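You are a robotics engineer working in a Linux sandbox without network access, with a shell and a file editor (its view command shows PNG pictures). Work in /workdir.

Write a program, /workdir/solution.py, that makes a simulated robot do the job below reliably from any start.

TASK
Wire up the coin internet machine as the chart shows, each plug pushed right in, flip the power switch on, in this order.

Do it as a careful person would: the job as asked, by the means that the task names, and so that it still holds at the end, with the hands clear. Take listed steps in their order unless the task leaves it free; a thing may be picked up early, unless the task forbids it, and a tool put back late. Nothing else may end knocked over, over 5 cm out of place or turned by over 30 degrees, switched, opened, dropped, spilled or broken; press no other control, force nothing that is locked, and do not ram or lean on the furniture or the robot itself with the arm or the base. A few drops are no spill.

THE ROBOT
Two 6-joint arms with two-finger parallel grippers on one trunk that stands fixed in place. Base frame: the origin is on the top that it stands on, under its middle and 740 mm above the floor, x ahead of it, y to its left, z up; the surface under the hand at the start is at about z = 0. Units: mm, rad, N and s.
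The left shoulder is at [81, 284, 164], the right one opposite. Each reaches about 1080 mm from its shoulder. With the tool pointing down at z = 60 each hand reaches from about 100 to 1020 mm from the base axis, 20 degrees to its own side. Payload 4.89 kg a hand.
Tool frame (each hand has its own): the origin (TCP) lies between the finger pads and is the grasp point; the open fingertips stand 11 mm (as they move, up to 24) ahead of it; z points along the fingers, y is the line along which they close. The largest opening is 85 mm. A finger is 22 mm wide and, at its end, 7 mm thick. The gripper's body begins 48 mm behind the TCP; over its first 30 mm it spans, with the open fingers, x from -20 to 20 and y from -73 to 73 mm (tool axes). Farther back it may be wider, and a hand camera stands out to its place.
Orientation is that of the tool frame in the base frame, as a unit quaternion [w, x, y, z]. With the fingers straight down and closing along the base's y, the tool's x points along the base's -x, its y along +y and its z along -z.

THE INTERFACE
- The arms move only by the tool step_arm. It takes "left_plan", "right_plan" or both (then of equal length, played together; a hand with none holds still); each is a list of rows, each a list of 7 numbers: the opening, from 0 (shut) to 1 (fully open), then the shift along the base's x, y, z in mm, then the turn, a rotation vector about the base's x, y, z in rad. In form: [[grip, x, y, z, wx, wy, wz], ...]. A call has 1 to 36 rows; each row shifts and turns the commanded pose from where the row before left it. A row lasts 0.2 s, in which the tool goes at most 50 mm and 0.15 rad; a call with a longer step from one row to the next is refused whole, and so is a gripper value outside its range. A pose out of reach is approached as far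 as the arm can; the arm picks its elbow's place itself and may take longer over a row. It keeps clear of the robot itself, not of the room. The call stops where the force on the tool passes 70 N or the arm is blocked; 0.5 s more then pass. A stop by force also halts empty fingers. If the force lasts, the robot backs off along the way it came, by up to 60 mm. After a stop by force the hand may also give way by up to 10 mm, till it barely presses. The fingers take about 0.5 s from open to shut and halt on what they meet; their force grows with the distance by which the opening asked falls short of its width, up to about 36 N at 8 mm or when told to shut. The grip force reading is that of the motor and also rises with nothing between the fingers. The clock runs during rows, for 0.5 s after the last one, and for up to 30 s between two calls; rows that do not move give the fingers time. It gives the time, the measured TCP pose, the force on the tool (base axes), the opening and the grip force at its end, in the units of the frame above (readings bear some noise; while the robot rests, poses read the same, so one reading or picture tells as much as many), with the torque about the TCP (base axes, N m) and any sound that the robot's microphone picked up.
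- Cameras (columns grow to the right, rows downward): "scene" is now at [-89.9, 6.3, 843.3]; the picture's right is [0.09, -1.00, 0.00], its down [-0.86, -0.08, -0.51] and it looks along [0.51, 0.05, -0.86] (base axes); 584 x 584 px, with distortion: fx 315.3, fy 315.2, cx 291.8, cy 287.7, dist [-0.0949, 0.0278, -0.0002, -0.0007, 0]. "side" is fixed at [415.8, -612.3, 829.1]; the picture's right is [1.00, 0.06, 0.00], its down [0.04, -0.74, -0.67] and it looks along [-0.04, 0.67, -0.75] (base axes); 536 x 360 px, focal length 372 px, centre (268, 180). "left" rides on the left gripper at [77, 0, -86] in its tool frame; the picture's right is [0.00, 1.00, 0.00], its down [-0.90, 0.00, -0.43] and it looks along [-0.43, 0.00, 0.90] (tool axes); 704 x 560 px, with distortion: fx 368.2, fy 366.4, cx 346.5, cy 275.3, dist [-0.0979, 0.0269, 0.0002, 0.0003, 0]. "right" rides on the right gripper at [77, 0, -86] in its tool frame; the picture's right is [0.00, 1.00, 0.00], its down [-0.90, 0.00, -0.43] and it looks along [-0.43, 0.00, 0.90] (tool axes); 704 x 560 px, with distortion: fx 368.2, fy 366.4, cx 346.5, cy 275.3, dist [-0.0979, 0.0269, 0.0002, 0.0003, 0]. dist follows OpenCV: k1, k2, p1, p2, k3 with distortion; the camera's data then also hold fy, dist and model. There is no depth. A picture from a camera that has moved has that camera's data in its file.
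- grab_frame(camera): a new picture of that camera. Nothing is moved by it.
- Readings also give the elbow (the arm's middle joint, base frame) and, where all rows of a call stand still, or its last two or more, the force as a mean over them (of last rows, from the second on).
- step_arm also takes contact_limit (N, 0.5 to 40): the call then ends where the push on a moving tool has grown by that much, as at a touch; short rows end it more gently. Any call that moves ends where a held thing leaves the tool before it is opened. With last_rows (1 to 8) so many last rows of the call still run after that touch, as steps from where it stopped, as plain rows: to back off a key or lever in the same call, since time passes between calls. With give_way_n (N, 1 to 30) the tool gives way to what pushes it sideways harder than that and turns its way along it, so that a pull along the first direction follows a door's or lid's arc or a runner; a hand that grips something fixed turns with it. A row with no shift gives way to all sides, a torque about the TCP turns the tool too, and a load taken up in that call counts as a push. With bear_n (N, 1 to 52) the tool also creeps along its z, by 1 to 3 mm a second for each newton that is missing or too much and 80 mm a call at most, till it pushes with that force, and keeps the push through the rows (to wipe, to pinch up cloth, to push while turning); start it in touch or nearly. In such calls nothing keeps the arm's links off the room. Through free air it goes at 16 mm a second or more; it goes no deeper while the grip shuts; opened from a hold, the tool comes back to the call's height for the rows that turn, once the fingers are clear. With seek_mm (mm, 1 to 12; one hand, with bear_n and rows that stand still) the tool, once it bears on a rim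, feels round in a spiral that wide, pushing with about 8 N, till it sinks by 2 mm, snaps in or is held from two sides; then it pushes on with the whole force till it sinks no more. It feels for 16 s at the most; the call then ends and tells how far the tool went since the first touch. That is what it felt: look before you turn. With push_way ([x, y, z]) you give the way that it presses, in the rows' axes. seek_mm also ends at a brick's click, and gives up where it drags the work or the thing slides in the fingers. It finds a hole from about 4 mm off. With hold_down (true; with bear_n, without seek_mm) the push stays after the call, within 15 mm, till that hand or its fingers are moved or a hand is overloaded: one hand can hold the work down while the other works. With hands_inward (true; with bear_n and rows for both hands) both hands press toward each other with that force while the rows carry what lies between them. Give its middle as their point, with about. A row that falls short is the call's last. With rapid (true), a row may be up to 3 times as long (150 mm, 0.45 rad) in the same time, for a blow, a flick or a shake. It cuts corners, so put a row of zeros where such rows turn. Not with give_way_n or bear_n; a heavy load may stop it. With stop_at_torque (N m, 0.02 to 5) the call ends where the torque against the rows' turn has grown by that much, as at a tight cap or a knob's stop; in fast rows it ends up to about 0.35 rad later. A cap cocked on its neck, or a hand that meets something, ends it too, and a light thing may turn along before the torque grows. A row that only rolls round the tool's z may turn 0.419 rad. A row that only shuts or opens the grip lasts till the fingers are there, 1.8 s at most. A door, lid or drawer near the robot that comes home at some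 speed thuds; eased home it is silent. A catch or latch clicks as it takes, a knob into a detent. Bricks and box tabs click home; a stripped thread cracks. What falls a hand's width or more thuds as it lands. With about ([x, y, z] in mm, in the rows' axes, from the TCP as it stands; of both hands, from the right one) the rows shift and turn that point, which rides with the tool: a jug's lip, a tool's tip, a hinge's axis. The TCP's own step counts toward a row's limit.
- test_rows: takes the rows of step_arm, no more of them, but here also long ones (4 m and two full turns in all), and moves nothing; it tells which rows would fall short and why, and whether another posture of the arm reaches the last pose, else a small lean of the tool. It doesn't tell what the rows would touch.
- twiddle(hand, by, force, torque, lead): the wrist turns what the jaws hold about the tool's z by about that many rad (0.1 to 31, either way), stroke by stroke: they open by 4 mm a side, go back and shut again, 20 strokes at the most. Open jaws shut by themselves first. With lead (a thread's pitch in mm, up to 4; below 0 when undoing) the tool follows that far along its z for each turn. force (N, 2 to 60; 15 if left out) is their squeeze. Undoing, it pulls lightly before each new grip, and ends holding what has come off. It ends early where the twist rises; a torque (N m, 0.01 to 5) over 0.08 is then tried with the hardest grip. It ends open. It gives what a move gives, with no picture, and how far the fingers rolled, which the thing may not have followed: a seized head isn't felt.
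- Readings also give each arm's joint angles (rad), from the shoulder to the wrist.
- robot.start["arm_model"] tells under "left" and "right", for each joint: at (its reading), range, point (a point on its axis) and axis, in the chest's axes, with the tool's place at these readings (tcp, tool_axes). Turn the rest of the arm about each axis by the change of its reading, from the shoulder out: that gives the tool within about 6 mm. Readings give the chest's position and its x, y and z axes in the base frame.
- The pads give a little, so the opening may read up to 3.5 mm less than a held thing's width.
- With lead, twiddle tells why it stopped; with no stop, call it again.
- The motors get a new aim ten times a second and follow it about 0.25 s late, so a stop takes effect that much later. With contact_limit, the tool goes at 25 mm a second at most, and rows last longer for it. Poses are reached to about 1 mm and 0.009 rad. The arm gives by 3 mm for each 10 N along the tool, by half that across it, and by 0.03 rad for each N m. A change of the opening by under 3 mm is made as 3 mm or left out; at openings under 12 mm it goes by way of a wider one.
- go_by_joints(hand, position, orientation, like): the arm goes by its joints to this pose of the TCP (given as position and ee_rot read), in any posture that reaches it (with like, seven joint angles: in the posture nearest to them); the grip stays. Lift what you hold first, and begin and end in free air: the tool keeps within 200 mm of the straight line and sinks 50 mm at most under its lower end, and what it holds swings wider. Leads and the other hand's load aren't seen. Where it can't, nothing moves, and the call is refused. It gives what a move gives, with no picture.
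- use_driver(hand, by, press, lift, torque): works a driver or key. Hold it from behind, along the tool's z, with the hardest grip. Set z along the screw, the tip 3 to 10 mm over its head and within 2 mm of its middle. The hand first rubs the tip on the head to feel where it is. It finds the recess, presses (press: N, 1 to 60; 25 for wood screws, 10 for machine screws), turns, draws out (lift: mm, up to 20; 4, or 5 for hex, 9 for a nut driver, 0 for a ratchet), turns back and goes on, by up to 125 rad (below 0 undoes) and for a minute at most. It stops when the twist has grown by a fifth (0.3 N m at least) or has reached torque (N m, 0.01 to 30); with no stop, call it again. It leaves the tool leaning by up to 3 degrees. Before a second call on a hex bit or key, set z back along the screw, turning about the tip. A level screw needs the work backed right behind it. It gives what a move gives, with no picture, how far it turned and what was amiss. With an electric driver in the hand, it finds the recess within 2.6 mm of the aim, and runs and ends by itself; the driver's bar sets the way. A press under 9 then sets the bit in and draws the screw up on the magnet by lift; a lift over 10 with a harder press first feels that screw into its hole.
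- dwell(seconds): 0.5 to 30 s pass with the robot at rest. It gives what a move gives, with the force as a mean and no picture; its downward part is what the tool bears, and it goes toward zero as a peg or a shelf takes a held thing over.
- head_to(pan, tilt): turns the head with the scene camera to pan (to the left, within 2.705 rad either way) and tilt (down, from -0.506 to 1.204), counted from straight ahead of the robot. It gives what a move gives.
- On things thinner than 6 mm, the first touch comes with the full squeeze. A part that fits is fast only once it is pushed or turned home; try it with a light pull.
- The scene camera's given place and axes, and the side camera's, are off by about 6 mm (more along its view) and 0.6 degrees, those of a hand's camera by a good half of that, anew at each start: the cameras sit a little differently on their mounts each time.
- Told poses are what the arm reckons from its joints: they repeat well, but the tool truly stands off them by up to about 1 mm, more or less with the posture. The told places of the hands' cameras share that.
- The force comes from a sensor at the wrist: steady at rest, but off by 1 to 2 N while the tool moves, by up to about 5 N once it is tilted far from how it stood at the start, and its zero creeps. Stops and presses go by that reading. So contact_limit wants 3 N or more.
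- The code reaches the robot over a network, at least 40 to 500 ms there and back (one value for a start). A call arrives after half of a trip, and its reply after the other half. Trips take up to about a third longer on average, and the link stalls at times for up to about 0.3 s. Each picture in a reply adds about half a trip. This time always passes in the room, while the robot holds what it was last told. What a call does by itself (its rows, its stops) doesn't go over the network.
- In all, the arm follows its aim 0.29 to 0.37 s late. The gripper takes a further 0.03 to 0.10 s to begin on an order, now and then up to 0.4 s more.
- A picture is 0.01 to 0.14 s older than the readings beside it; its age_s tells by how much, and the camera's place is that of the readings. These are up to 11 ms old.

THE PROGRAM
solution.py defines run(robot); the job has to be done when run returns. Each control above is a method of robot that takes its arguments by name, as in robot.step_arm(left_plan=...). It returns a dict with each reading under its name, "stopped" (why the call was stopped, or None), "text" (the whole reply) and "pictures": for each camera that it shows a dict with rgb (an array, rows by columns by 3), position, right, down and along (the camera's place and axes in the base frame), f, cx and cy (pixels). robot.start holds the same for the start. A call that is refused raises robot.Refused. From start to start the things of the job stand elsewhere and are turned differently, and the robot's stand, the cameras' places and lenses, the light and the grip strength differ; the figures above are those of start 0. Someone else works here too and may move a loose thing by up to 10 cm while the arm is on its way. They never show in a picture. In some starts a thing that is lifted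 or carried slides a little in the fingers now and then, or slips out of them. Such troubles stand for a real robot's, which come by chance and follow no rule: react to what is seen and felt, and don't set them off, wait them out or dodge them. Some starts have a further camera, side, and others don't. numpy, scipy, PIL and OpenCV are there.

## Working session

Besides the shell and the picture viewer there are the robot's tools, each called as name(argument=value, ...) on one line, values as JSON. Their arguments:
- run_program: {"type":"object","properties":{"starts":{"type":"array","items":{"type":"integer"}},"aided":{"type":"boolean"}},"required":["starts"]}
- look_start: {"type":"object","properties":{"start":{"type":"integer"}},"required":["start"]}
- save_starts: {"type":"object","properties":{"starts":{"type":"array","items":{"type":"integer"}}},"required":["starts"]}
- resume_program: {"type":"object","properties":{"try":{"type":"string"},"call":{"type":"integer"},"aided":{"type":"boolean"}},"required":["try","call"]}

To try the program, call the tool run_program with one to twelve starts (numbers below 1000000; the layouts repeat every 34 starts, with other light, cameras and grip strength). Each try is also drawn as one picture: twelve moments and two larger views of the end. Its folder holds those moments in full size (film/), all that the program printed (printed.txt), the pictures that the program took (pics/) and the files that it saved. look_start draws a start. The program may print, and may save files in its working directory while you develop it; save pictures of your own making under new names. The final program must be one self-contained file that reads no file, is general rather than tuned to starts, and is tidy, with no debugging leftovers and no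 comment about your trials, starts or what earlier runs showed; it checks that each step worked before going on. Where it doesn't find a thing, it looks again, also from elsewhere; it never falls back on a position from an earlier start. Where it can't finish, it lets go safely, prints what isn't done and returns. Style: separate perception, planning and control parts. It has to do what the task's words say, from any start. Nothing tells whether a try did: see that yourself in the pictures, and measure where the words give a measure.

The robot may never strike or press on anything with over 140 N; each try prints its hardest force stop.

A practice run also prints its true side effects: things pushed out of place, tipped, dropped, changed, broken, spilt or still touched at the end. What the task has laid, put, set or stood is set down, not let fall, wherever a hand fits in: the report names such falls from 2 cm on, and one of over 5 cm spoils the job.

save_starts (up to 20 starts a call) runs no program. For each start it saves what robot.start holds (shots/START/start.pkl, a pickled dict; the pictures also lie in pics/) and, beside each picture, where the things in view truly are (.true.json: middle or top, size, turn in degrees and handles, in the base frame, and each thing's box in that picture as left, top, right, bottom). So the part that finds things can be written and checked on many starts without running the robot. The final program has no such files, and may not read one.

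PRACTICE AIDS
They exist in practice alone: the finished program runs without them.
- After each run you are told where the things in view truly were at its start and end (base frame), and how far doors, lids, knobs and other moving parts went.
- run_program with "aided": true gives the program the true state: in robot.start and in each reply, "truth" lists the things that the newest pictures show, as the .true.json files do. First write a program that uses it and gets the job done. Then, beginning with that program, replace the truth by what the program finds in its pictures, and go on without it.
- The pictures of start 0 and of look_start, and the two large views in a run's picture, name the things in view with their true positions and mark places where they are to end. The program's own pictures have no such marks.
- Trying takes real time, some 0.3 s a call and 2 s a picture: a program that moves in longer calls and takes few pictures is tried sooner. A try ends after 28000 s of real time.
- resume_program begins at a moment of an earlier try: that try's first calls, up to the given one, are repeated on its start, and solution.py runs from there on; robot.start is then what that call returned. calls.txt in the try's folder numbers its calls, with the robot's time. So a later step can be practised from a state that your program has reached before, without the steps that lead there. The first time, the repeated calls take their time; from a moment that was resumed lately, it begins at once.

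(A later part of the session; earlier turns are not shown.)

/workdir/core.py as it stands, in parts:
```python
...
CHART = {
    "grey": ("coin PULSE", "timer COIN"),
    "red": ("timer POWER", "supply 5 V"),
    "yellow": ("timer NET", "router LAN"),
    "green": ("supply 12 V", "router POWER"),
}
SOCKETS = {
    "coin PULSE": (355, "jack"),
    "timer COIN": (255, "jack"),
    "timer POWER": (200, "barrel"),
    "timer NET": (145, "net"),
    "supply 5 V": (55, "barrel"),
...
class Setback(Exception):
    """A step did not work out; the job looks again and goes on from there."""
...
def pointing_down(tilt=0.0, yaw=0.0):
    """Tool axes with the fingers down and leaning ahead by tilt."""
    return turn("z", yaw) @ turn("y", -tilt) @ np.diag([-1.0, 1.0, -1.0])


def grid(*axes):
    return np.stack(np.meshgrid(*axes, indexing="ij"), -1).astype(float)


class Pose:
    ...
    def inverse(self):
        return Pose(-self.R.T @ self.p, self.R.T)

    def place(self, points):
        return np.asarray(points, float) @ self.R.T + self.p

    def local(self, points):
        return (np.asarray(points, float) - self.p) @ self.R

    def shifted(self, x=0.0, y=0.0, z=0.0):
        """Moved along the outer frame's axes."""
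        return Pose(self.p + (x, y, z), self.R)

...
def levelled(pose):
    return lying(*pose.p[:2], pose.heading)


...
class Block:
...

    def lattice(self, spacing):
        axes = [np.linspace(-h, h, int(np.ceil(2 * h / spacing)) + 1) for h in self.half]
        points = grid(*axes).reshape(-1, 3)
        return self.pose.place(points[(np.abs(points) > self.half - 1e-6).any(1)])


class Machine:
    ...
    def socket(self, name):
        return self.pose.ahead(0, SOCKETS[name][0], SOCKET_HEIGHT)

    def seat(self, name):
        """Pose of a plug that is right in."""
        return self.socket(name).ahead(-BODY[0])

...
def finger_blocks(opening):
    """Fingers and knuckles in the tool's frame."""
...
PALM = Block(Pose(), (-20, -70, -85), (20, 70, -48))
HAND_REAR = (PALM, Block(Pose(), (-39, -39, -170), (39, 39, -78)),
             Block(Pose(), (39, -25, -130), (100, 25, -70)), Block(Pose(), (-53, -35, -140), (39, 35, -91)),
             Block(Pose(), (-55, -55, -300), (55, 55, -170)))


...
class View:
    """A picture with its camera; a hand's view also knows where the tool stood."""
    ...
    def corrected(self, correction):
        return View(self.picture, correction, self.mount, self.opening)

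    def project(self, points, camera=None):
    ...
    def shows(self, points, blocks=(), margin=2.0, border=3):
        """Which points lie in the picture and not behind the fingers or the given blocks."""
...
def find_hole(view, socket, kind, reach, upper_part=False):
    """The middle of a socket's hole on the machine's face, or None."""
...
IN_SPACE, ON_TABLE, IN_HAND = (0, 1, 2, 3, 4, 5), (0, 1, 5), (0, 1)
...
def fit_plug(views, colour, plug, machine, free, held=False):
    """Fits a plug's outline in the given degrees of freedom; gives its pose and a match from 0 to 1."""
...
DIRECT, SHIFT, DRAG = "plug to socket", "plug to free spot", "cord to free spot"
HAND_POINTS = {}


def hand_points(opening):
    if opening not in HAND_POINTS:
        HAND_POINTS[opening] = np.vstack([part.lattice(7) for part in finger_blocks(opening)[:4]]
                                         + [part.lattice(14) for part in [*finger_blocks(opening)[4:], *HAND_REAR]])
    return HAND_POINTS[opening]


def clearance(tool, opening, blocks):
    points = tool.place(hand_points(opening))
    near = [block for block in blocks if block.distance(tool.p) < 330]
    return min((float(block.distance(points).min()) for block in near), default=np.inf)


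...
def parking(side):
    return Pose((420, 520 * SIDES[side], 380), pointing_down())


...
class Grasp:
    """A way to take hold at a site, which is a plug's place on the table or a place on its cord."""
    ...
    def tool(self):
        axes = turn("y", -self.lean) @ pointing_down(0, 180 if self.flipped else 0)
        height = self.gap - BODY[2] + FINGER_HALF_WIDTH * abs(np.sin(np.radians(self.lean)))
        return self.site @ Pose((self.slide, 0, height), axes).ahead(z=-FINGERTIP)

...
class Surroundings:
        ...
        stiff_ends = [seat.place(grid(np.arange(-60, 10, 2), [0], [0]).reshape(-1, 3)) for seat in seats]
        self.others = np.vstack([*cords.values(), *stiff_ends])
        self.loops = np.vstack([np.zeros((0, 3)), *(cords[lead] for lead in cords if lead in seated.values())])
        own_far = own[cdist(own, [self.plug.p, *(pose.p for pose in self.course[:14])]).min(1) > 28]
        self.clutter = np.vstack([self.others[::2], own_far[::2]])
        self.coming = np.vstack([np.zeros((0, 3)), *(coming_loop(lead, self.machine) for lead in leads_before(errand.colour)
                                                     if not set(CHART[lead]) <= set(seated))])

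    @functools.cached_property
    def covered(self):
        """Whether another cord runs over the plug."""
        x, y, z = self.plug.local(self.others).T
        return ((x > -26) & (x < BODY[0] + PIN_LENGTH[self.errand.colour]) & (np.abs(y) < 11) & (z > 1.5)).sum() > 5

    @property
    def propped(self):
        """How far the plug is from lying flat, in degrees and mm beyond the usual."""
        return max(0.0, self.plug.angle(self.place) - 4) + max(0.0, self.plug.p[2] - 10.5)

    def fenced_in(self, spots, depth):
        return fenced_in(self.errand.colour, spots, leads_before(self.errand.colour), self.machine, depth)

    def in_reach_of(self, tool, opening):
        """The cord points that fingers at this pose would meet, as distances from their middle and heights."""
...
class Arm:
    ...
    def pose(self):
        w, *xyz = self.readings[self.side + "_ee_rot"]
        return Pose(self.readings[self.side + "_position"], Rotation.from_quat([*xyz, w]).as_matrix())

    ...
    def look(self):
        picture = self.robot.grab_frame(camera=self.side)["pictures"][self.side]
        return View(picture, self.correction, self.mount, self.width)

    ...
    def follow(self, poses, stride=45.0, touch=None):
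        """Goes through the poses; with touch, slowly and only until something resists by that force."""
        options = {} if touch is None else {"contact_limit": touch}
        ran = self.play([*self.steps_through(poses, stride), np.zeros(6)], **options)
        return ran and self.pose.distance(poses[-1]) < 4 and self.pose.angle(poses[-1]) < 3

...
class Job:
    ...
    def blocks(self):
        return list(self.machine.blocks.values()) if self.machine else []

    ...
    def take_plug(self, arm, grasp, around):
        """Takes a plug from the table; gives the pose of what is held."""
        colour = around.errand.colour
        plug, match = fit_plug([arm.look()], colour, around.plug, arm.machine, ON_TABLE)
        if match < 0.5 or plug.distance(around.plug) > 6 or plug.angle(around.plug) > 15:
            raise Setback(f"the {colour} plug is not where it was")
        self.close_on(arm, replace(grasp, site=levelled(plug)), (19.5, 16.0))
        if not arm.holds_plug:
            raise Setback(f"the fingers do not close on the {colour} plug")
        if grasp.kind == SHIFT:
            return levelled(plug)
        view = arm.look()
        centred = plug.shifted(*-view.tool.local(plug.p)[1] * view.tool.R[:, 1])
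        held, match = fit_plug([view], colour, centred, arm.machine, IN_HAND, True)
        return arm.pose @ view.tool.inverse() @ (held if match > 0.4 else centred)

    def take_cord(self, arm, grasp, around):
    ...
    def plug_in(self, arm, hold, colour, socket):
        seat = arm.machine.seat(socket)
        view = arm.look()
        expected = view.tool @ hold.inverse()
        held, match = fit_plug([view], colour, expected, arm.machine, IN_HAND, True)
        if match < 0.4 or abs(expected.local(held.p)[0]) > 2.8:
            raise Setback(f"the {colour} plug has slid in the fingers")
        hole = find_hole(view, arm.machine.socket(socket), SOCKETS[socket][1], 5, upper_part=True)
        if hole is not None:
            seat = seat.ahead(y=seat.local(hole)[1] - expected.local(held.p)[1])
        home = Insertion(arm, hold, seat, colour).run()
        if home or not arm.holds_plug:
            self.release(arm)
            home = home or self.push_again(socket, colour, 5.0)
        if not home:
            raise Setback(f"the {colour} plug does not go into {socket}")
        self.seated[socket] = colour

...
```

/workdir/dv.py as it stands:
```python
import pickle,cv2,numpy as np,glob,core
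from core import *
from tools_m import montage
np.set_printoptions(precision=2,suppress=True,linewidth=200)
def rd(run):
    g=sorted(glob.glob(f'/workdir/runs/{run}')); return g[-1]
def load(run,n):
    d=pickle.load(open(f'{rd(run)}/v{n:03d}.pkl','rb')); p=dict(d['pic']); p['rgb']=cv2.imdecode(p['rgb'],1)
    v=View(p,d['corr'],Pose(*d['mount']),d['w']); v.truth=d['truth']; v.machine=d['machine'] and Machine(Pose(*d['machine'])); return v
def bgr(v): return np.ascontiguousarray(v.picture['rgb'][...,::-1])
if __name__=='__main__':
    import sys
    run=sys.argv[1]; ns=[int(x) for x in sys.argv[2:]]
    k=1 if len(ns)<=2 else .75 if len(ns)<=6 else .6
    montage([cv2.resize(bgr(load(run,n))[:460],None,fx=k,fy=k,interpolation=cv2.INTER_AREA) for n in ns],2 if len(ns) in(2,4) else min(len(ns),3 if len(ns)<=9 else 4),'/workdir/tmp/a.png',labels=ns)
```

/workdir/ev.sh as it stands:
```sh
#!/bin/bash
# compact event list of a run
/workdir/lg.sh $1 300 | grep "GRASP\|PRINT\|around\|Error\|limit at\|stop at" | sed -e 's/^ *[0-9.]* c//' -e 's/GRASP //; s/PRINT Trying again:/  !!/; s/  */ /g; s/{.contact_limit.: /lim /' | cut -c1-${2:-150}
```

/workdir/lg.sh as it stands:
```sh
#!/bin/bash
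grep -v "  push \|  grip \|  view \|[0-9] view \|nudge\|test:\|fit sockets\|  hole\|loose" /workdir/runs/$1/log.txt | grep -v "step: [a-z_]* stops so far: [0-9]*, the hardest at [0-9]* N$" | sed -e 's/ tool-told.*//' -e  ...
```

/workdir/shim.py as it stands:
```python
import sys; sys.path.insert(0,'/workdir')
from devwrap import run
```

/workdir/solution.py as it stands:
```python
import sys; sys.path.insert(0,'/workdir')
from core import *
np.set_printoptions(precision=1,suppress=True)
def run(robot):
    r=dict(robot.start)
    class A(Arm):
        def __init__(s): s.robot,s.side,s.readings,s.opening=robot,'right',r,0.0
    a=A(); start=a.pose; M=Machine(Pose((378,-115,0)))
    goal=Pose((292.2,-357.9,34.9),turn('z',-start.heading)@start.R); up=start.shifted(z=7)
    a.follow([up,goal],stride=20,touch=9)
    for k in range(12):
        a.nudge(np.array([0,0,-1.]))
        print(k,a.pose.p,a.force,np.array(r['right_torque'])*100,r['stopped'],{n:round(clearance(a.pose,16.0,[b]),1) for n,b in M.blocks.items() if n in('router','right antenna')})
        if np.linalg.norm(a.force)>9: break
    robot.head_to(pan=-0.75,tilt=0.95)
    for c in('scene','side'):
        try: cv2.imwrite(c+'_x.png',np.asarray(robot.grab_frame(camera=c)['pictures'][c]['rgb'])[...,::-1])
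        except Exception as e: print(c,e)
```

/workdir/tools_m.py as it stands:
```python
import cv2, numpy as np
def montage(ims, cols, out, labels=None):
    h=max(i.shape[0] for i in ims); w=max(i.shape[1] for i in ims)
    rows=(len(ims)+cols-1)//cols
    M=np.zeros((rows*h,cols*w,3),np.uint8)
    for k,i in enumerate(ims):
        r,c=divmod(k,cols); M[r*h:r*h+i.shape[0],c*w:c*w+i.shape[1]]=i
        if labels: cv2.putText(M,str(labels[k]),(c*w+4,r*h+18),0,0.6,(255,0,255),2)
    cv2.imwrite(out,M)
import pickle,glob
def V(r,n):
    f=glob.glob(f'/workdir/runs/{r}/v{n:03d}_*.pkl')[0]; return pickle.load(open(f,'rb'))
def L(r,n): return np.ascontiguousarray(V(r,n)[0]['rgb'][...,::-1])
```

resume_program(try="017_start33", call=472, aided=true)

```text
start 33: the program ran to its end; ended at 696 s after 9 calls; force stops 1, the hardest at 100 N; side effects: net green lead b is still touched; picture: runs/019_start33/film.png
truly, at the start (base frame, mm): grey lead middle [107.0, 239.0, 4.0]; grey plug middle [213.0, 292.0, 7.0], turned -95.0 degrees; grey plug middle [185.0, 155.0, 7.0], turned -103.0 degrees; red lead middle [149.0, 132.0, 3.0]; red plug middle [240.0, 204.0, 7.0], turned -89.0 degrees; red plug middle [243.0, 64.0, 7.0], turned -89.0 degrees; yellow lead middle [136.0, -66.0, 3.0]; yellow plug middle [271.0, 17.0, 7.0], turned -107.0 degrees; yellow plug middle [200.0, -212.0, 7.0], turned -107.0 degrees; green lead middle [191.0, -252.0, 3.0]; green plug middle [317.0, -200.0, 7.0], turned -112.0 degrees; green plug middle [247.0, -377.0, 7.0], turned -112.0 degrees; power switch middle [413.0, -107.0, 100.0], turned to -25.0 degrees (shut -25.0, open 25.0); wiring chart middle [617.0, -37.0, 163.0], turned -89.0 degrees
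truly, at the end (base frame, mm): grey lead middle [273.0, 191.0, 25.0]; grey plug middle [366.0, 240.0, 40.0], turned -90.0 degrees; grey plug middle [366.0, 140.0, 40.0], turned -90.0 degrees; red lead middle [274.0, 13.0, 22.0]; red plug middle [363.0, 85.0, 39.0], turned -90.0 degrees; red plug middle [364.0, -60.0, 40.0], turned -90.0 degrees; yellow lead middle [273.0, -116.0, 22.0]; yellow plug middle [365.0, 30.0, 40.0], turned -90.0 degrees; yellow plug middle [365.0, -260.0, 40.0], turned -91.0 degrees; green lead middle [247.0, -225.0, 11.0]; green plug middle [364.0, -115.0, 40.0], turned -90.0 degrees; green plug middle [296.0, -357.0, 12.0], turned -91.0 degrees
truly, parts that move: power switch turns from -25 (shut) to 25 (open) degrees: -25 at the start, -25 to -25 on the way, -25 at the end
0 [ 292.1 -357.3   34.1] [-2.5  0.1  4.5] [  8. -56.  -1.] None {'router': 8.5, 'right antenna': 5.6}
1 [ 292.3 -357.2   33.9] [-3.7  0.6  4.8] [  1. -72.   2.] None {'router': 8.7, 'right antenna': 6.2}
2 [ 292.7 -357.2   33.1] [-1.3  1.5  5.8] [-14. -61.  11.] None {'router': 8.7, 'right antenna': 7.0}
3 [ 292.9 -357.1   32.8] [-0.3  0.   6.1] [  9. -62.  -1.] None {'router': 8.6, 'right antenna': 7.1}
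4 [ 292.6 -356.9   32.3] [-4.9  2.3 11.6] [ -21. -128.   18.] None {'router': 8.6, 'right antenna': 8.3}
```

```bash
cd /workdir; cp shim.py solution.py; ls runs/019_start33 runs/019_start33/pics; cat > t_case.py <<'EOF'
from dv import *
import sys
def wire(v,k=2):
    im=cv2.resize(bgr(v),None,fx=k,fy=k,interpolation=cv2.INTER_CUBIC)
    for n,b in v.machine.blocks.items():
        c=grid(*[(-1,1)]*3).reshape(-1,3)
        for i in range(8):
            for j in range(i):
                if abs(c[i]-c[j]).sum()==2:
                    P=b.pose.place(np.linspace(c[i],c[j],25)*b.half); px=(v.project(P)+.5)*k-.5
                    for p,ok in zip(px,v.shows(P)):
                        if ok: cv2.circle(im,tuple(map(int,p.round())),1,(255,0,255),-1)
    return im
if __name__=='__main__':
    a=wire(load('017_start33',77)); b=wire(load('017_start33',78))
    s=cv2.imread('runs/019_start33/scene_x.png'); s=cv2.resize(s[130:450,130:450],None,fx=2.5,fy=2.5,interpolation=cv2.INTER_CUBIC)
    cv2.imwrite('tmp/a.png',np.hstack([a[320:1120,200:1200],s]))
EOF
python t_case.py
```

```text
runs/019_start33:
calls.txt
film
film.png
pics
printed.txt
scene_x.png
side_x.png
solution.py

runs/019_start33/pics:
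531_scene.json
531_scene.png
532_side.json
532_side.png
```

View /workdir/tmp/a.png

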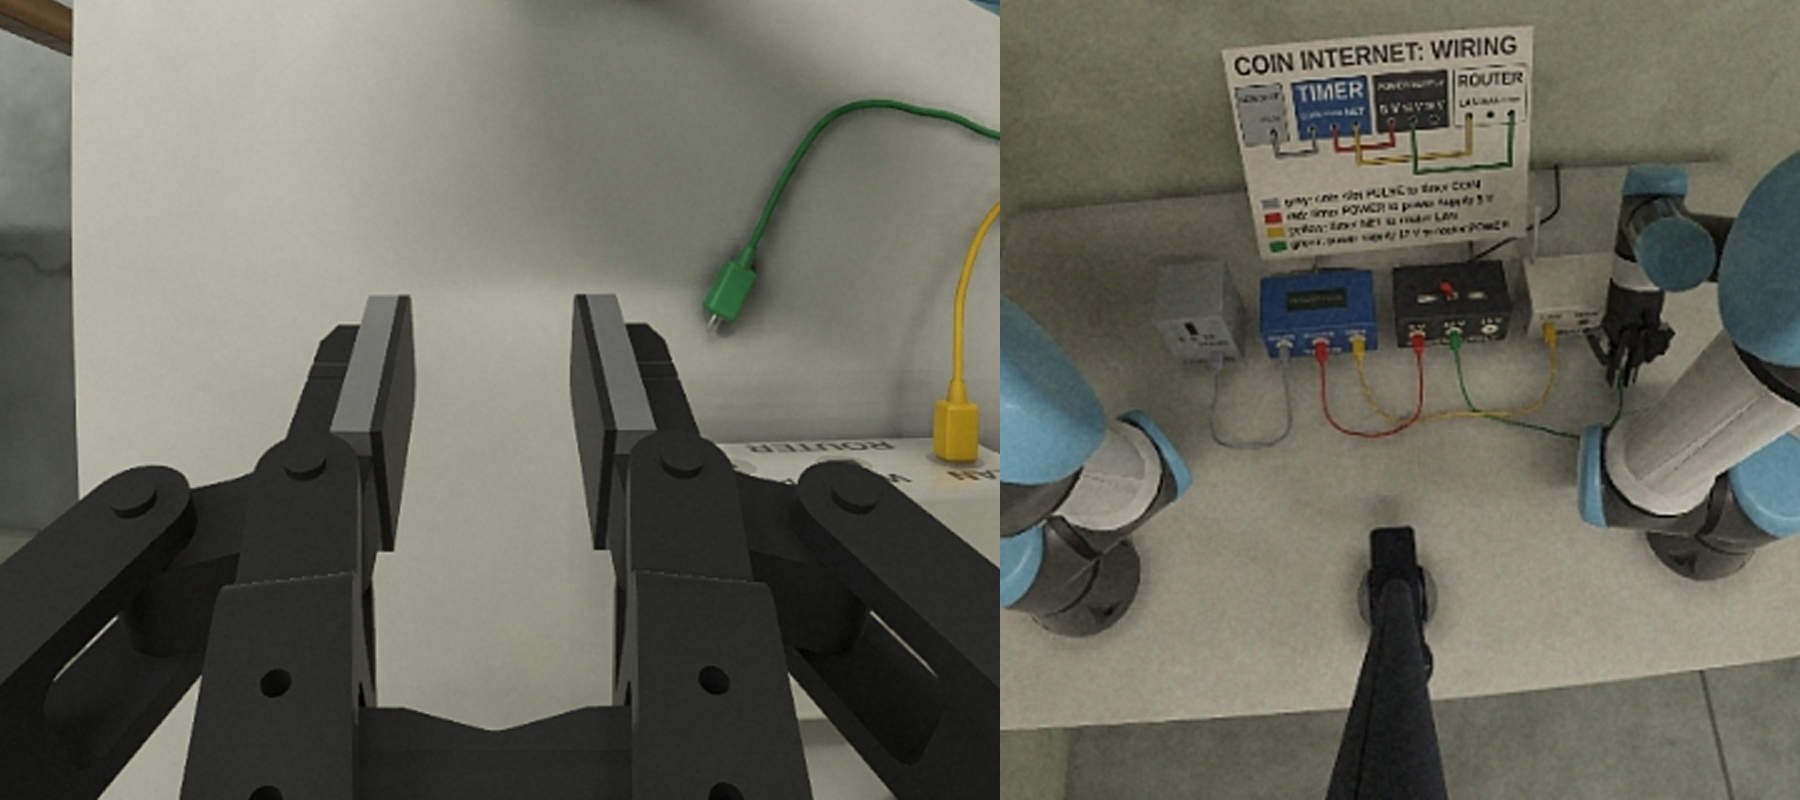

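```bash
cd /workdir; sed -i 's/if ok: cv2.circle/cv2.circle/' t_case.py; cat > t_case2.py <<'EOF'
from t_case import *
import json
v=load('017_start33',3); v=v.corrected(pickle.load(open('runs/017_start33/v077.pkl','rb'))['corr']); v.machine=load('017_start33',77).machine
print(v.machine.pose.p)
a=wire(v)
s=cv2.imread('runs/019_start33/side_x.png'); j=json.load(open('runs/019_start33/pics/532_side.json')); print(j)
s=cv2.resize(s[110:330,150:370],None,fx=3.6,fy=3.6,interpolation=cv2.INTER_CUBIC)
cv2.imwrite('tmp/a.png',np.hstack([a[300:300+s.shape[0],:1000],s]))
EOF
python t_case2.py; grep "view [2-5] " runs/017_start33/log.txt | cut -c1-70
```

```text
[ 378.33 -116.32   -0.04]
{'position': [162.1, -1022.8, 993.9], 'right': [0.9967, -0.0807, 0.0], 'down': [-0.0541, -0.6688, -0.7414], 'along': [0.0598, 0.739, -0.671], 'f': 494.5, 'cx': 268.0, 'cy': 180.0, 'age_s': 0.045}
   7.0 c6   view 2 left [336.8  78.  350.2] w 27.6 tool-told [0.  0.  
  14.8 c11  view 3 right [266.7 -59.5 200. ] w 27.6 tool-told [ 0.2  0
  17.3 c14  view 4 right [307.8 -90.1 110. ] w 27.6 tool-told [-0.4 -0
  20.1 c17  view 5 right [307.8 -19.4 110.5] w 27.6 tool-told [ 0.6  0
```

View /workdir/tmp/a.png

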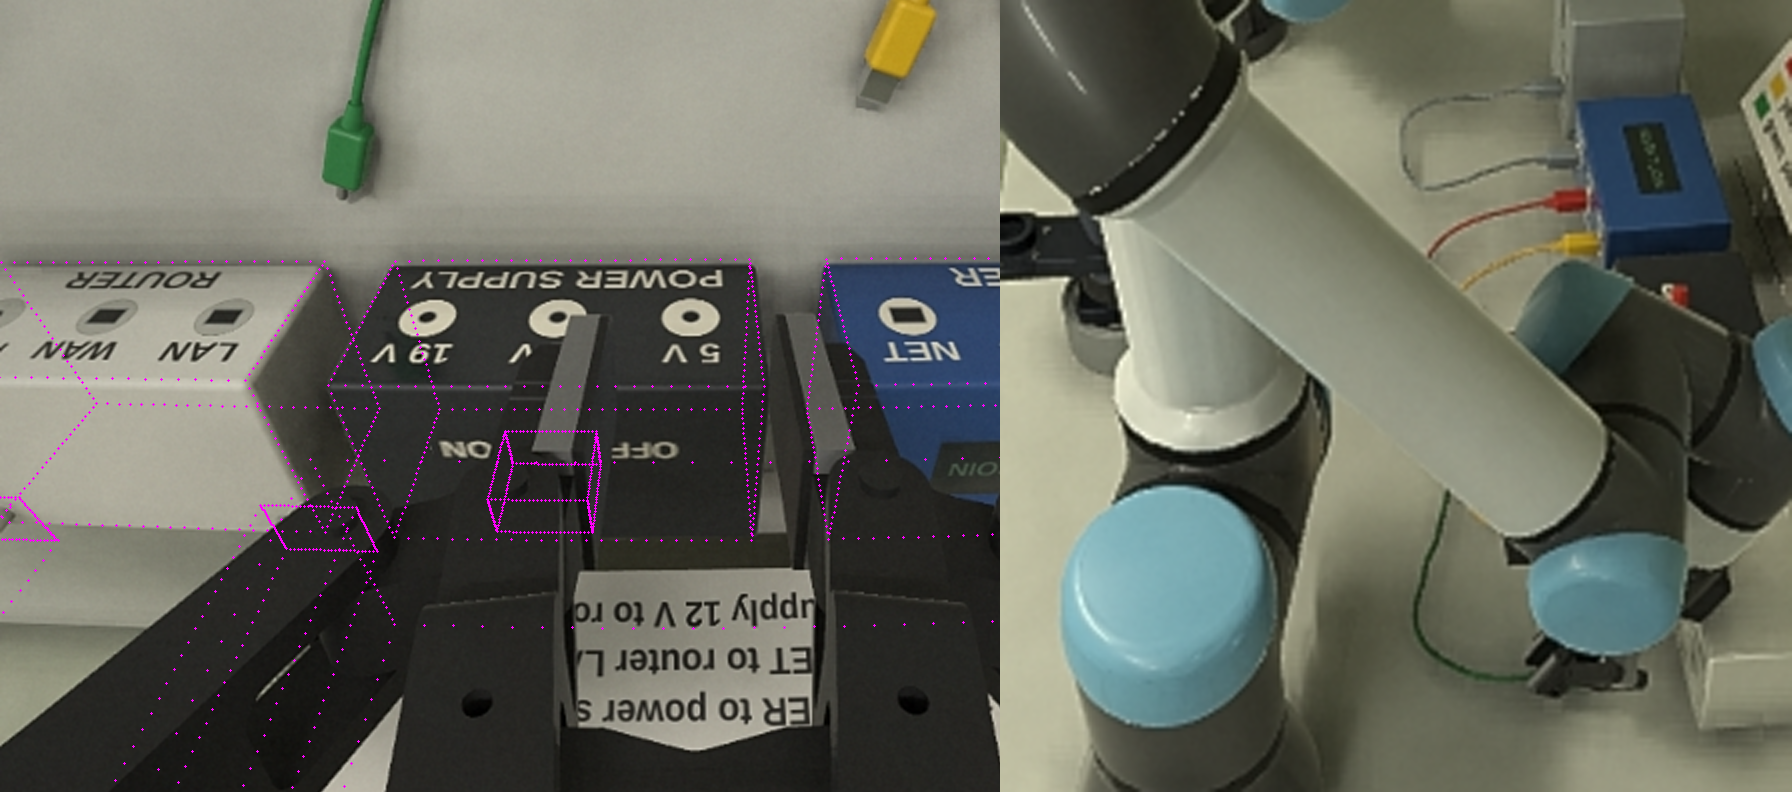

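```bash
cd /workdir; cat > solution.py <<'EOF'
import sys; sys.path.insert(0,'/workdir')
from core import *
import pickle
def run(robot):
    j=Job(robot); L,R=j.arms['left'],j.arms['right']
    L.follow([parking('left')])
    out=[]
    for k,axes in enumerate(([[-1,0,0],[0,0,1],[0,1,0]],[[0,0,-1],[-1,0,0],[0,1,0]])):
        g=Pose((350,60,260),np.array(axes,float).T); R.opening=16.
        print(R.follow([Pose((350,-60,300),R.pose.R),g]))
        print(L.follow([Pose((456,0,470),pointing_down(-25))]))
        v=L.look(); out.append((v.picture,R.pose.p,R.pose.R))
        L.follow([Pose((456,250,520),pointing_down(-25))])
    pickle.dump(out,open('hand.pkl','wb'))
EOF
```

```text
(no output)
```

resume_program(try="017_start20", call=1, aided=true)

```text
start 20: the program crashed; ended at 3 s after 0 calls; force stops 0; side effects: none; picture: runs/020_start20/film.png
truly, at the start (base frame, mm): grey lead middle [217.0, 366.0, 3.0]; grey plug middle [300.0, 443.0, 7.0], turned -82.0 degrees; grey plug middle [318.0, 314.0, 7.0], turned -82.0 degrees; red lead middle [233.0, 105.0, 4.0]; red plug middle [347.0, 123.0, 7.0], turned -119.0 degrees; red plug middle [280.0, -1.0, 7.0], turned -118.0 degrees; yellow lead middle [193.0, -31.0, 3.0]; yellow plug middle [324.0, 64.0, 7.0], turned -102.0 degrees; yellow plug middle [265.0, -169.0, 7.0], turned -101.0 degrees; green lead middle [186.0, -226.0, 4.0]; green plug middle [270.0, -119.0, 7.0], turned -84.0 degrees; green plug middle [296.0, -308.0, 7.0], turned -82.0 degrees; power switch middle [463.0, -57.0, 100.0], turned to -25.0 degrees (shut -25.0, open 25.0); wiring chart middle [667.0, 20.0, 163.0], turned -90.0 degrees
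truly, at the end (base frame, mm): grey lead middle [217.0, 366.0, 3.0]; grey plug middle [300.0, 443.0, 7.0], turned -82.0 degrees; grey plug middle [318.0, 314.0, 7.0], turned -82.0 degrees; red lead middle [233.0, 105.0, 4.0]; red plug middle [347.0, 123.0, 7.0], turned -119.0 degrees; red plug middle [280.0, -1.0, 7.0], turned -118.0 degrees; yellow lead middle [193.0, -31.0, 3.0]; yellow plug middle [324.0, 64.0, 7.0], turned -102.0 degrees; yellow plug middle [265.0, -169.0, 7.0], turned -101.0 degrees; green lead middle [186.0, -226.0, 4.0]; green plug middle [270.0, -119.0, 7.0], turned -84.0 degrees; green plug middle [296.0, -308.0, 7.0], turned -82.0 degrees; power switch middle [463.0, -57.0, 100.0], turned to -25.0 degrees (shut -25.0, open 25.0); wiring chart middle [667.0, 20.0, 163.0], turned -90.0 degrees
truly, parts that move: power switch turns from -25 (shut) to 25 (open) degrees: -25 at the start, -25 to -25 on the way, -25 at the end
Traceback (most recent call last):
  File "solution.py", line 5, in run
    j=Job(robot); L,R=j.arms['left'],j.arms['right']
  File "/workdir/core.py", line 1259, in __init__
    self.arms = {side: Arm(robot, side, readings) for side in SIDES}
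                       ~~~^^^^^^^^^^^^^^^^^^^^^^^
  File "/workdir/core.py", line 1094, in __init__
    self.mount = self.pose.inverse() @ View.pose_of(robot.start["pictures"][side])
                                                    ~~~~~~~~~~~~~~~~~~~~~~~^^^^^^
KeyError: 'left'
```

run_program(starts=[20], aided=true)

```text
start 20: the program ran to its end; ended at 21 s after 9 calls; force stops 0; side effects: none; picture: runs/021_start20/film.png
truly, at the start (base frame, mm): grey lead middle [217.0, 366.0, 3.0]; grey plug middle [300.0, 443.0, 7.0], turned -82.0 degrees; grey plug middle [318.0, 314.0, 7.0], turned -82.0 degrees; red lead middle [233.0, 105.0, 4.0]; red plug middle [347.0, 123.0, 7.0], turned -119.0 degrees; red plug middle [280.0, -1.0, 7.0], turned -118.0 degrees; yellow lead middle [193.0, -31.0, 3.0]; yellow plug middle [324.0, 64.0, 7.0], turned -102.0 degrees; yellow plug middle [265.0, -169.0, 7.0], turned -101.0 degrees; green lead middle [186.0, -226.0, 4.0]; green plug middle [270.0, -119.0, 7.0], turned -84.0 degrees; green plug middle [296.0, -308.0, 7.0], turned -82.0 degrees; power switch middle [463.0, -57.0, 100.0], turned to -25.0 degrees (shut -25.0, open 25.0); wiring chart middle [667.0, 20.0, 163.0], turned -90.0 degrees
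truly, at the end (base frame, mm): grey lead middle [217.0, 366.0, 3.0]; grey plug middle [300.0, 443.0, 7.0], turned -82.0 degrees; grey plug middle [318.0, 314.0, 7.0], turned -82.0 degrees; red lead middle [233.0, 105.0, 4.0]; red plug middle [347.0, 123.0, 7.0], turned -119.0 degrees; red plug middle [280.0, -1.0, 7.0], turned -118.0 degrees; yellow lead middle [193.0, -31.0, 3.0]; yellow plug middle [324.0, 64.0, 7.0], turned -102.0 degrees; yellow plug middle [265.0, -169.0, 7.0], turned -101.0 degrees; green lead middle [186.0, -226.0, 4.0]; green plug middle [270.0, -119.0, 7.0], turned -84.0 degrees; green plug middle [296.0, -308.0, 7.0], turned -82.0 degrees; power switch middle [463.0, -57.0, 100.0], turned to -25.0 degrees (shut -25.0, open 25.0); wiring chart middle [667.0, 20.0, 163.0], turned -90.0 degrees
truly, parts that move: power switch turns from -25 (shut) to 25 (open) degrees: -25 at the start, -25 to -25 on the way, -25 at the end
True
True
True
True
```

```bash
cd /workdir; cp shim.py solution.py; cat > t_hand.py <<'EOF'
from core import *
import pickle,glob
ims=[]
for k,(pic,p,R) in enumerate(pickle.load(open(sorted(glob.glob('runs/*/hand.pkl'))[-1],'rb'))):
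    v=View(pic); T=Pose(p,R); s=.4
    A=np.arange(-120,120,s); Z=np.arange(-300,40,s)
    G=grid(A,[0],Z)[:,0] if k==0 else grid([0],A,Z)[0]
    px=v.project(T.place(G)).astype(np.float32); im=cv2.remap(np.ascontiguousarray(np.asarray(pic['rgb'])[...,::-1]),px[...,0],px[...,1],cv2.INTER_CUBIC)
    im=np.uint8(255*(im/255.)**.6)
    for b in [*finger_blocks(16.),*HAND_REAR]:
        lo,hi=b.pose.p-b.half,b.pose.p+b.half
        cv2.rectangle(im,(int((lo[2]+300)/s),int((lo[k]+120)/s)),(int((hi[2]+300)/s),int((hi[k]+120)/s)),(255,0,255),1)
    ims.append(im); print(T.local(v.camera.p))
cv2.imwrite('tmp/a.png',np.hstack(ims))
EOF
python t_hand.py
```

```text
[-71.66546927 320.68677194 -61.9477588 ]
[-320.04363811  -71.43811272  -61.04363811]
```

View /workdir/tmp/a.png

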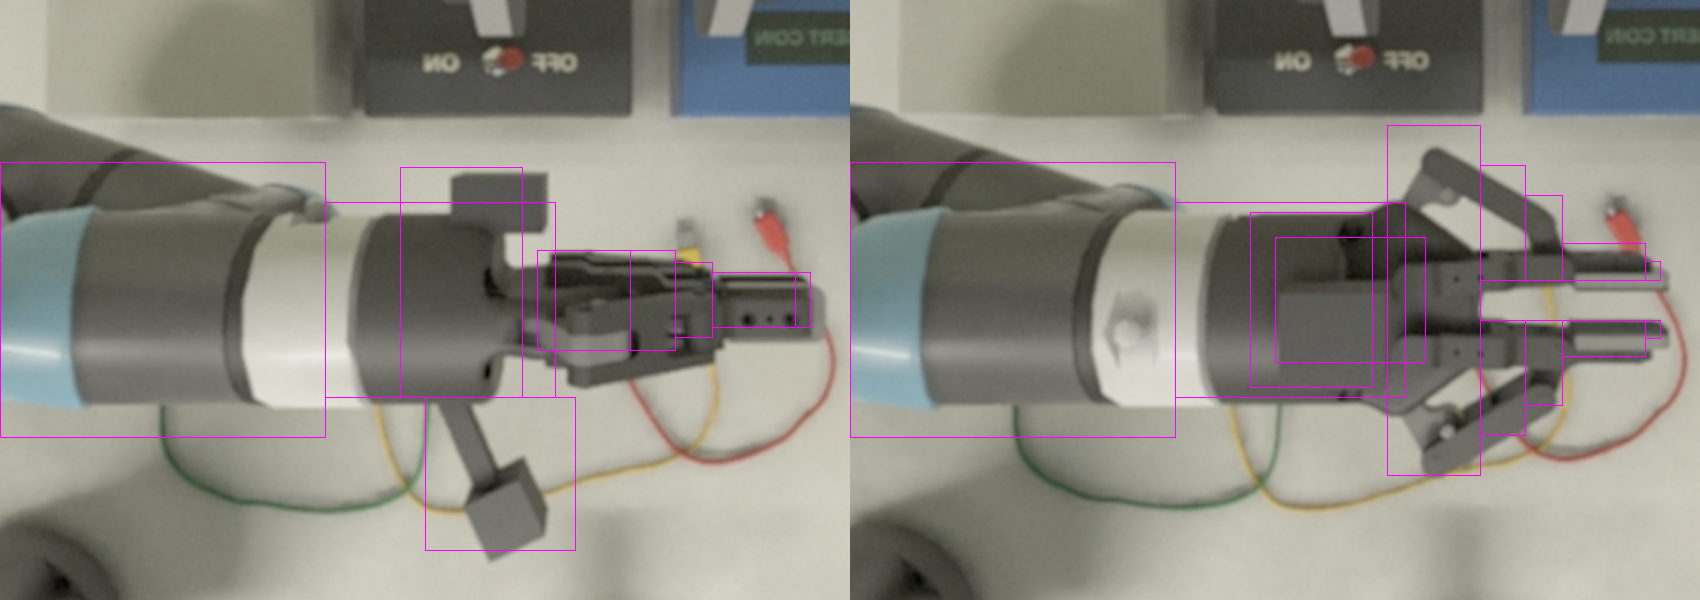

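```bash
cd /workdir; python - <<'EOF'
s=open('core.py').read()
def rep(a,b):
    global s
    assert s.count(a)==1,(s.count(a),a)
    s=s.replace(a,b)
rep('''    def lattice(self, spacing):
        axes = [np.linspace(-h, h, int(np.ceil(2 * h / spacing)) + 1) for h in self.half]
        points = grid(*axes).reshape(-1, 3)
        return self.pose.place(points[(np.abs(points) > self.half - 1e-6).any(1)])
''','''    def lattice(self, spacing, edges_only=False):
        """Points spread over the block's faces, or along its edges."""
        axes = [np.linspace(-h, h, int(np.ceil(2 * h / spacing)) + 1) for h in self.half]
        points = grid(*axes).reshape(-1, 3)
        return self.pose.place(points[(np.abs(points) > self.half - 1e-6).sum(1) > edges_only])
''')
rep('''HAND_REAR = (PALM, Block(Pose(), (-39, -39, -170), (39, 39, -78)),
             Block(Pose(), (39, -25, -130), (100, 25, -70)), Block(Pose(), (-53, -35, -140), (39, 35, -91)),
             Block(Pose(), (-55, -55, -300), (55, 55, -170)))
''','''CAMERA = Block(Pose(), (39, -25, -130), (105, 25, -70))
CONNECTOR = Block(Pose(), (-55, -21, -128), (-22, 21, -78))
COUPLING = Block(Pose(), (-42, -48, -170), (42, 48, -85))
WRIST = Block(Pose(), (-55, -55, -300), (55, 55, -170))
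''')
rep('''HAND_POINTS = {}


def hand_points(opening):
    if opening not in HAND_POINTS:
        HAND_POINTS[opening] = np.vstack([part.lattice(7) for part in finger_blocks(opening)[:4]]
                                         + [part.lattice(14) for part in [*finger_blocks(opening)[4:], *HAND_REAR]])
    return HAND_POINTS[opening]
''','''

@functools.cache
def hand_points(opening):
    parts = [*finger_blocks(opening), PALM, CAMERA, CONNECTOR, COUPLING]
    return np.vstack([WRIST.lattice(16), *(part.lattice(12) for part in parts),
                      *(part.lattice(4, edges_only=True) for part in parts)])
''')
rep('''        if grasp.kind == SHIFT:
            return levelled(plug)
        view = arm.look()
        centred = plug.shifted(*-view.tool.local(plug.p)[1] * view.tool.R[:, 1])
        held, match = fit_plug([view], colour, centred, arm.machine, IN_HAND, True)
        return arm.pose @ view.tool.inverse() @ (held if match > 0.4 else centred)
''','''        held = levelled(plug) if grasp.kind == SHIFT else plug
        return held.shifted(*-arm.pose.local(held.p)[1] * arm.pose.R[:, 1])
''')
rep('''        if match < 0.4 or abs(expected.local(held.p)[0]) > 2.8:
            raise Setback(f"the {colour} plug has slid in the fingers")
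        hole = find_hole(view, arm.machine.socket(socket), SOCKETS[socket][1], 5, upper_part=True)
        if hole is not None:
''','''        if match > 0.4 and abs(expected.local(held.p)[0]) > 3.5:
            raise Setback(f"the {colour} plug has slid in the fingers")
        hole = find_hole(view, arm.machine.socket(socket), SOCKETS[socket][1], 5, upper_part=True)
        if match > 0.4 and hole is not None:
''')
open('core.py','w').write(s)
import importlib,core
from core import *
print(len(hand_points(28.0)))
M=Machine(Pose((378,-115,0))); print(clearance(Pose((292.2,-357.9,34.9),pointing_down(-30)),16.0,M.blocks.values()))
for name in('coin PULSE','timer COIN','router POWER'):
    print(name,[(l,sl,round(clearance(Grasp(DIRECT,M.seat(name),l,sl,1.8,28).tool,28.,M.blocks.values()),1)) for l in(0,5,10,15) for sl in(-2,-7)])
EOF
./ev.sh 017_start26 135 | grep -v "around" | head -12; grep -h "hole" runs/01[57]*/log.txt | grep -c None;  grep -h "hole" runs/01[57]*/log.txt | wc -l; grep -h SUMMARY runs/017*/log.txt | sed 's/.*\] \[/[/' | cut -c1-200
```

```text
2872
-0.8313972081440966
coin PULSE [(0, -2, -4.0), (0, -7, -3.2), (5, -2, -0.4), (5, -7, 0.2), (10, -2, 3.1), (10, -7, 4.2), (15, -2, 5.4), (15, -7, 8.6)]
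timer COIN [(0, -2, 1.0), (0, -7, 5.1), (5, -2, 4.5), (5, -7, 8.9), (10, -2, 5.2), (10, -7, 10.2), (15, -2, 5.4), (15, -7, 10.4)]
router POWER [(0, -2, 1.0), (0, -7, 6.0), (5, -2, 4.5), (5, -7, 9.5), (10, -2, 5.2), (10, -7, 10.2), (15, -2, 5.4), (15, -7, 10.4)]
41 v10 red [300. 160.] 1 -> timer POWER ASIDE left SHIFT l0 s0 g1.8 o28 cost 6.4 h14 spot [249. 155.] 0
72 v14 grey [300. 353.] -30 -> timer COIN left DRAG l-15 s0 g-1.5 o22 cost 30.2 h14 site [-36. -0.] spot [243. 340.] 18
76 stop at left [274.6 367.8 26.1] h-30 F [-0.2 0.9 1.2] lim 5}
93 v18 grey [283. 343.] -11 -> timer COIN left SHIFT l-15 s-17 g1.8 o28 cost 10.3 h14 spot [305. 186.] 0
114 v22 grey [306. 186.] -21 -> timer COIN left DIRECT l15 s-2 g1.8 o28 cost 0.0 h42 
159 v28 grey [326. 408.] 41 -> coin PULSE left SHIFT l0 s-8 g1.8 o28 cost 8.4 h14 spot [297. 302.] 0
180 v32 grey [297. 303.] 2 -> coin PULSE left SHIFT l0 s0 g1.8 o28 cost 8.4 h14 spot [321. 294.] 0
201 v36 grey [320. 295.] -1 -> coin PULSE left DIRECT l5 s-7 g5.2 o28 cost 2.8 h42 
244 v43 yellow [328. 108.] -6 -> timer NET ASIDE left SHIFT l0 s0 g1.8 o28 cost 5.5 h14 spot [313. 76.] -20
265 v47 red [249. 156.] 1 -> timer POWER left DIRECT l15 s-2 g1.8 o28 cost 0.0 h42 
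304 v53 red [298. 19.] 5 -> supply 5 V left DIRECT l15 s-2 g1.8 o28 cost 0.0 h42 
348 v60 yellow [313. 77.] -23 -> timer NET left DIRECT l15 s-2 g1.8 o28 cost 0.0 h42 
0
190
['1/21N/-0.0,0.4', '1/21N/0.5,0.2', '1/26N/0.1,0.3', '1/13N/-0.1,-0.2', '1/11N/-0.4,0.2', '1/21N/0.2,0.3', '1/21N/-0.2,0.2', '1/17N/0.4,0.3']
['1/19N/0.1,0.2', '1/24N/0.4,0.3', '1/20N/0.2,0.0', '1/20N/0.2,-0.2', '1/19N/0.2,0.1', '1/10N/0.4,-0.1', '1/14N/-0.0,0.1', '1/16N/-0.1,0.3']
['1/21N/0.3,0.1', '1/20N/0.5,0.0', '1/17N/0.0,-0.0', '1/14N/0.2,0.2', '1/15N/0.3,-0.1', '1/10N/-0.2,0.2', '1/27N/-0.3,0.7', '1/14N/-0.2,0.6']
['1/23N/0.6,0.4', '1/21N/0.1,-0.1', '1/26N/0.0,-0.1', '1/25N/0.0,-0.1', '1/25N/0.2,0.2', '1/11N/0.2,-0.6', '1/22N/-0.3,-0.2', '1/26N/0.1,-0.0']
['1/17N/0.0,0.7', '1/20N/0.2,0.7', '1/14N/0.3,0.3', '1/10N/0.0,0.6', '1/25N/0.0,0.9', '1/17N/-0.2,0.2', '1/20N/-0.3,0.3', '1/13N/-0.1,-0.4']
['1/15N/0.2,0.5', '1/21N/-0.1,0.2', '1/14N/0.2,-0.1', '1/16N/0.3,-0.0', '1/20N/0.7,0.3', '1/12N/0.4,0.2', '1/11N/0.5,0.3', '1/18N/0.6,0.1']
['1/24N/-0.5,0.5', '1/24N/-0.7,0.8', '1/26N/-0.5,0.6', '1/11N/-0.3,0.3', '1/13N/-0.1,0.3', '1/11N/-0.5,0.5', '1/16N/-0.1,0.4', '1/19N/0.1,0.7']
['1/15N/-0.3,0.7', '1/26N/0.1,-0.2', '1/20N/-0.1,0.5', '1/22N/-0.3,0.5', '1/15N/-0.3,0.6', '1/11N/-0.7,0.1', '1/23N/-0.3,0.3', '1/18N/-0.2,0.0']
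['1/23N/0.5,0.6', '1/19N/0.6,0.6', '1/24N/0.0,0.3', '1/19N/0.3,1.0', '1/19N/0.1,0.6', '1/13N/0.0,0.6', '1/21N/0.4,0.5', '1/17N/0.2,0.8']
['1/12N/0.1,0.5', '1/19N/-0.3,0.2', '1/23N/0.4,0.5', '1/13N/-0.2,0.5', '1/15N/-0.0,0.3', '1/17N/0.4,0.4', '1/20N/0.3,0.5', '1/16N/-0.2,0.6']
['1/13N/-0.1,0.1', '1/23N/0.5,0.3', '1/12N/0.2,0.6', '1/12N/0.3,0.2', '1/18N/0.1,0.2', '1/12N/0.4,-0.1', '1/25N/0.6,0.7', '1/22N/0.2,0.6']
['1/27N/0.0,0.2', '1/32N/0.3,0.3', '1/11N/0.1,0.1', '1/22N/0.0,0.4', '1/20N/-0.3,0.5', '1/17N/-0.4,-0.6', '1/26N/-0.2,0.3', '1/16N/-0.1,0.1']
```

```bash
cd /workdir; ls; wc -l core.py; cat shim.py; cat ev.sh; cat t_ar.py
```

```text
__pycache__
ba0.py
ba1.py
cam.py
core.py
core_v1.py
core_v2.py
core_v3.py
core_v4.py
core_v5.py
devlib.py
devwrap.py
dv.py
ev.sh
lay.py
lg.sh
mv.py
pics
probe.py
prof.py
runs
shim.py
shots
solution.py
start0
sv.py
t_ar.py
t_case.py
t_case2.py
t_cross.py
t_det.py
t_false.py
t_grey.py
t_hand.py
t_held.py
t_plan.py
t_probe.py
t_probe2.py
t_stage.py
tm.py
tmp
tools_m.py
1627 core.py
import sys; sys.path.insert(0,'/workdir')
from devwrap import run
#!/bin/bash
# compact event list of a run
/workdir/lg.sh $1 300 | grep "GRASP\|PRINT\|around\|Error\|limit at\|stop at" | sed -e 's/^ *[0-9.]* c//' -e 's/GRASP //; s/PRINT Trying again:/  !!/; s/  */ /g; s/{.contact_limit.: /lim /' | cut -c1-${2:-150}
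from sv import *
import os
for r in sys.argv[1:]:
    run,_,ns=r.partition(':')
    for n in [int(x) for x in ns.split(',')] if ns else [int(os.path.basename(f)[1:4]) for f in sorted(glob.glob(rd(run)+'/s*.pkl'))]:
        t=time.time(); a=around(run,n)
        p=next(plans(a,a.tries,BASES),[None])[0]
        print(run,n,a.errand.colour,'z%.1f'%a.plug.p[2],'cov',a.covered,'top',a.on_top,'course',len(a.course),p and '%s l%d %.1f site %s spot %s'%(p.grasp.kind,p.grasp.lean,p.cost,p.grasp.site.p[:2].round(),p.spot.p[:2].round()),'%.1fs'%(time.time()-t))
```

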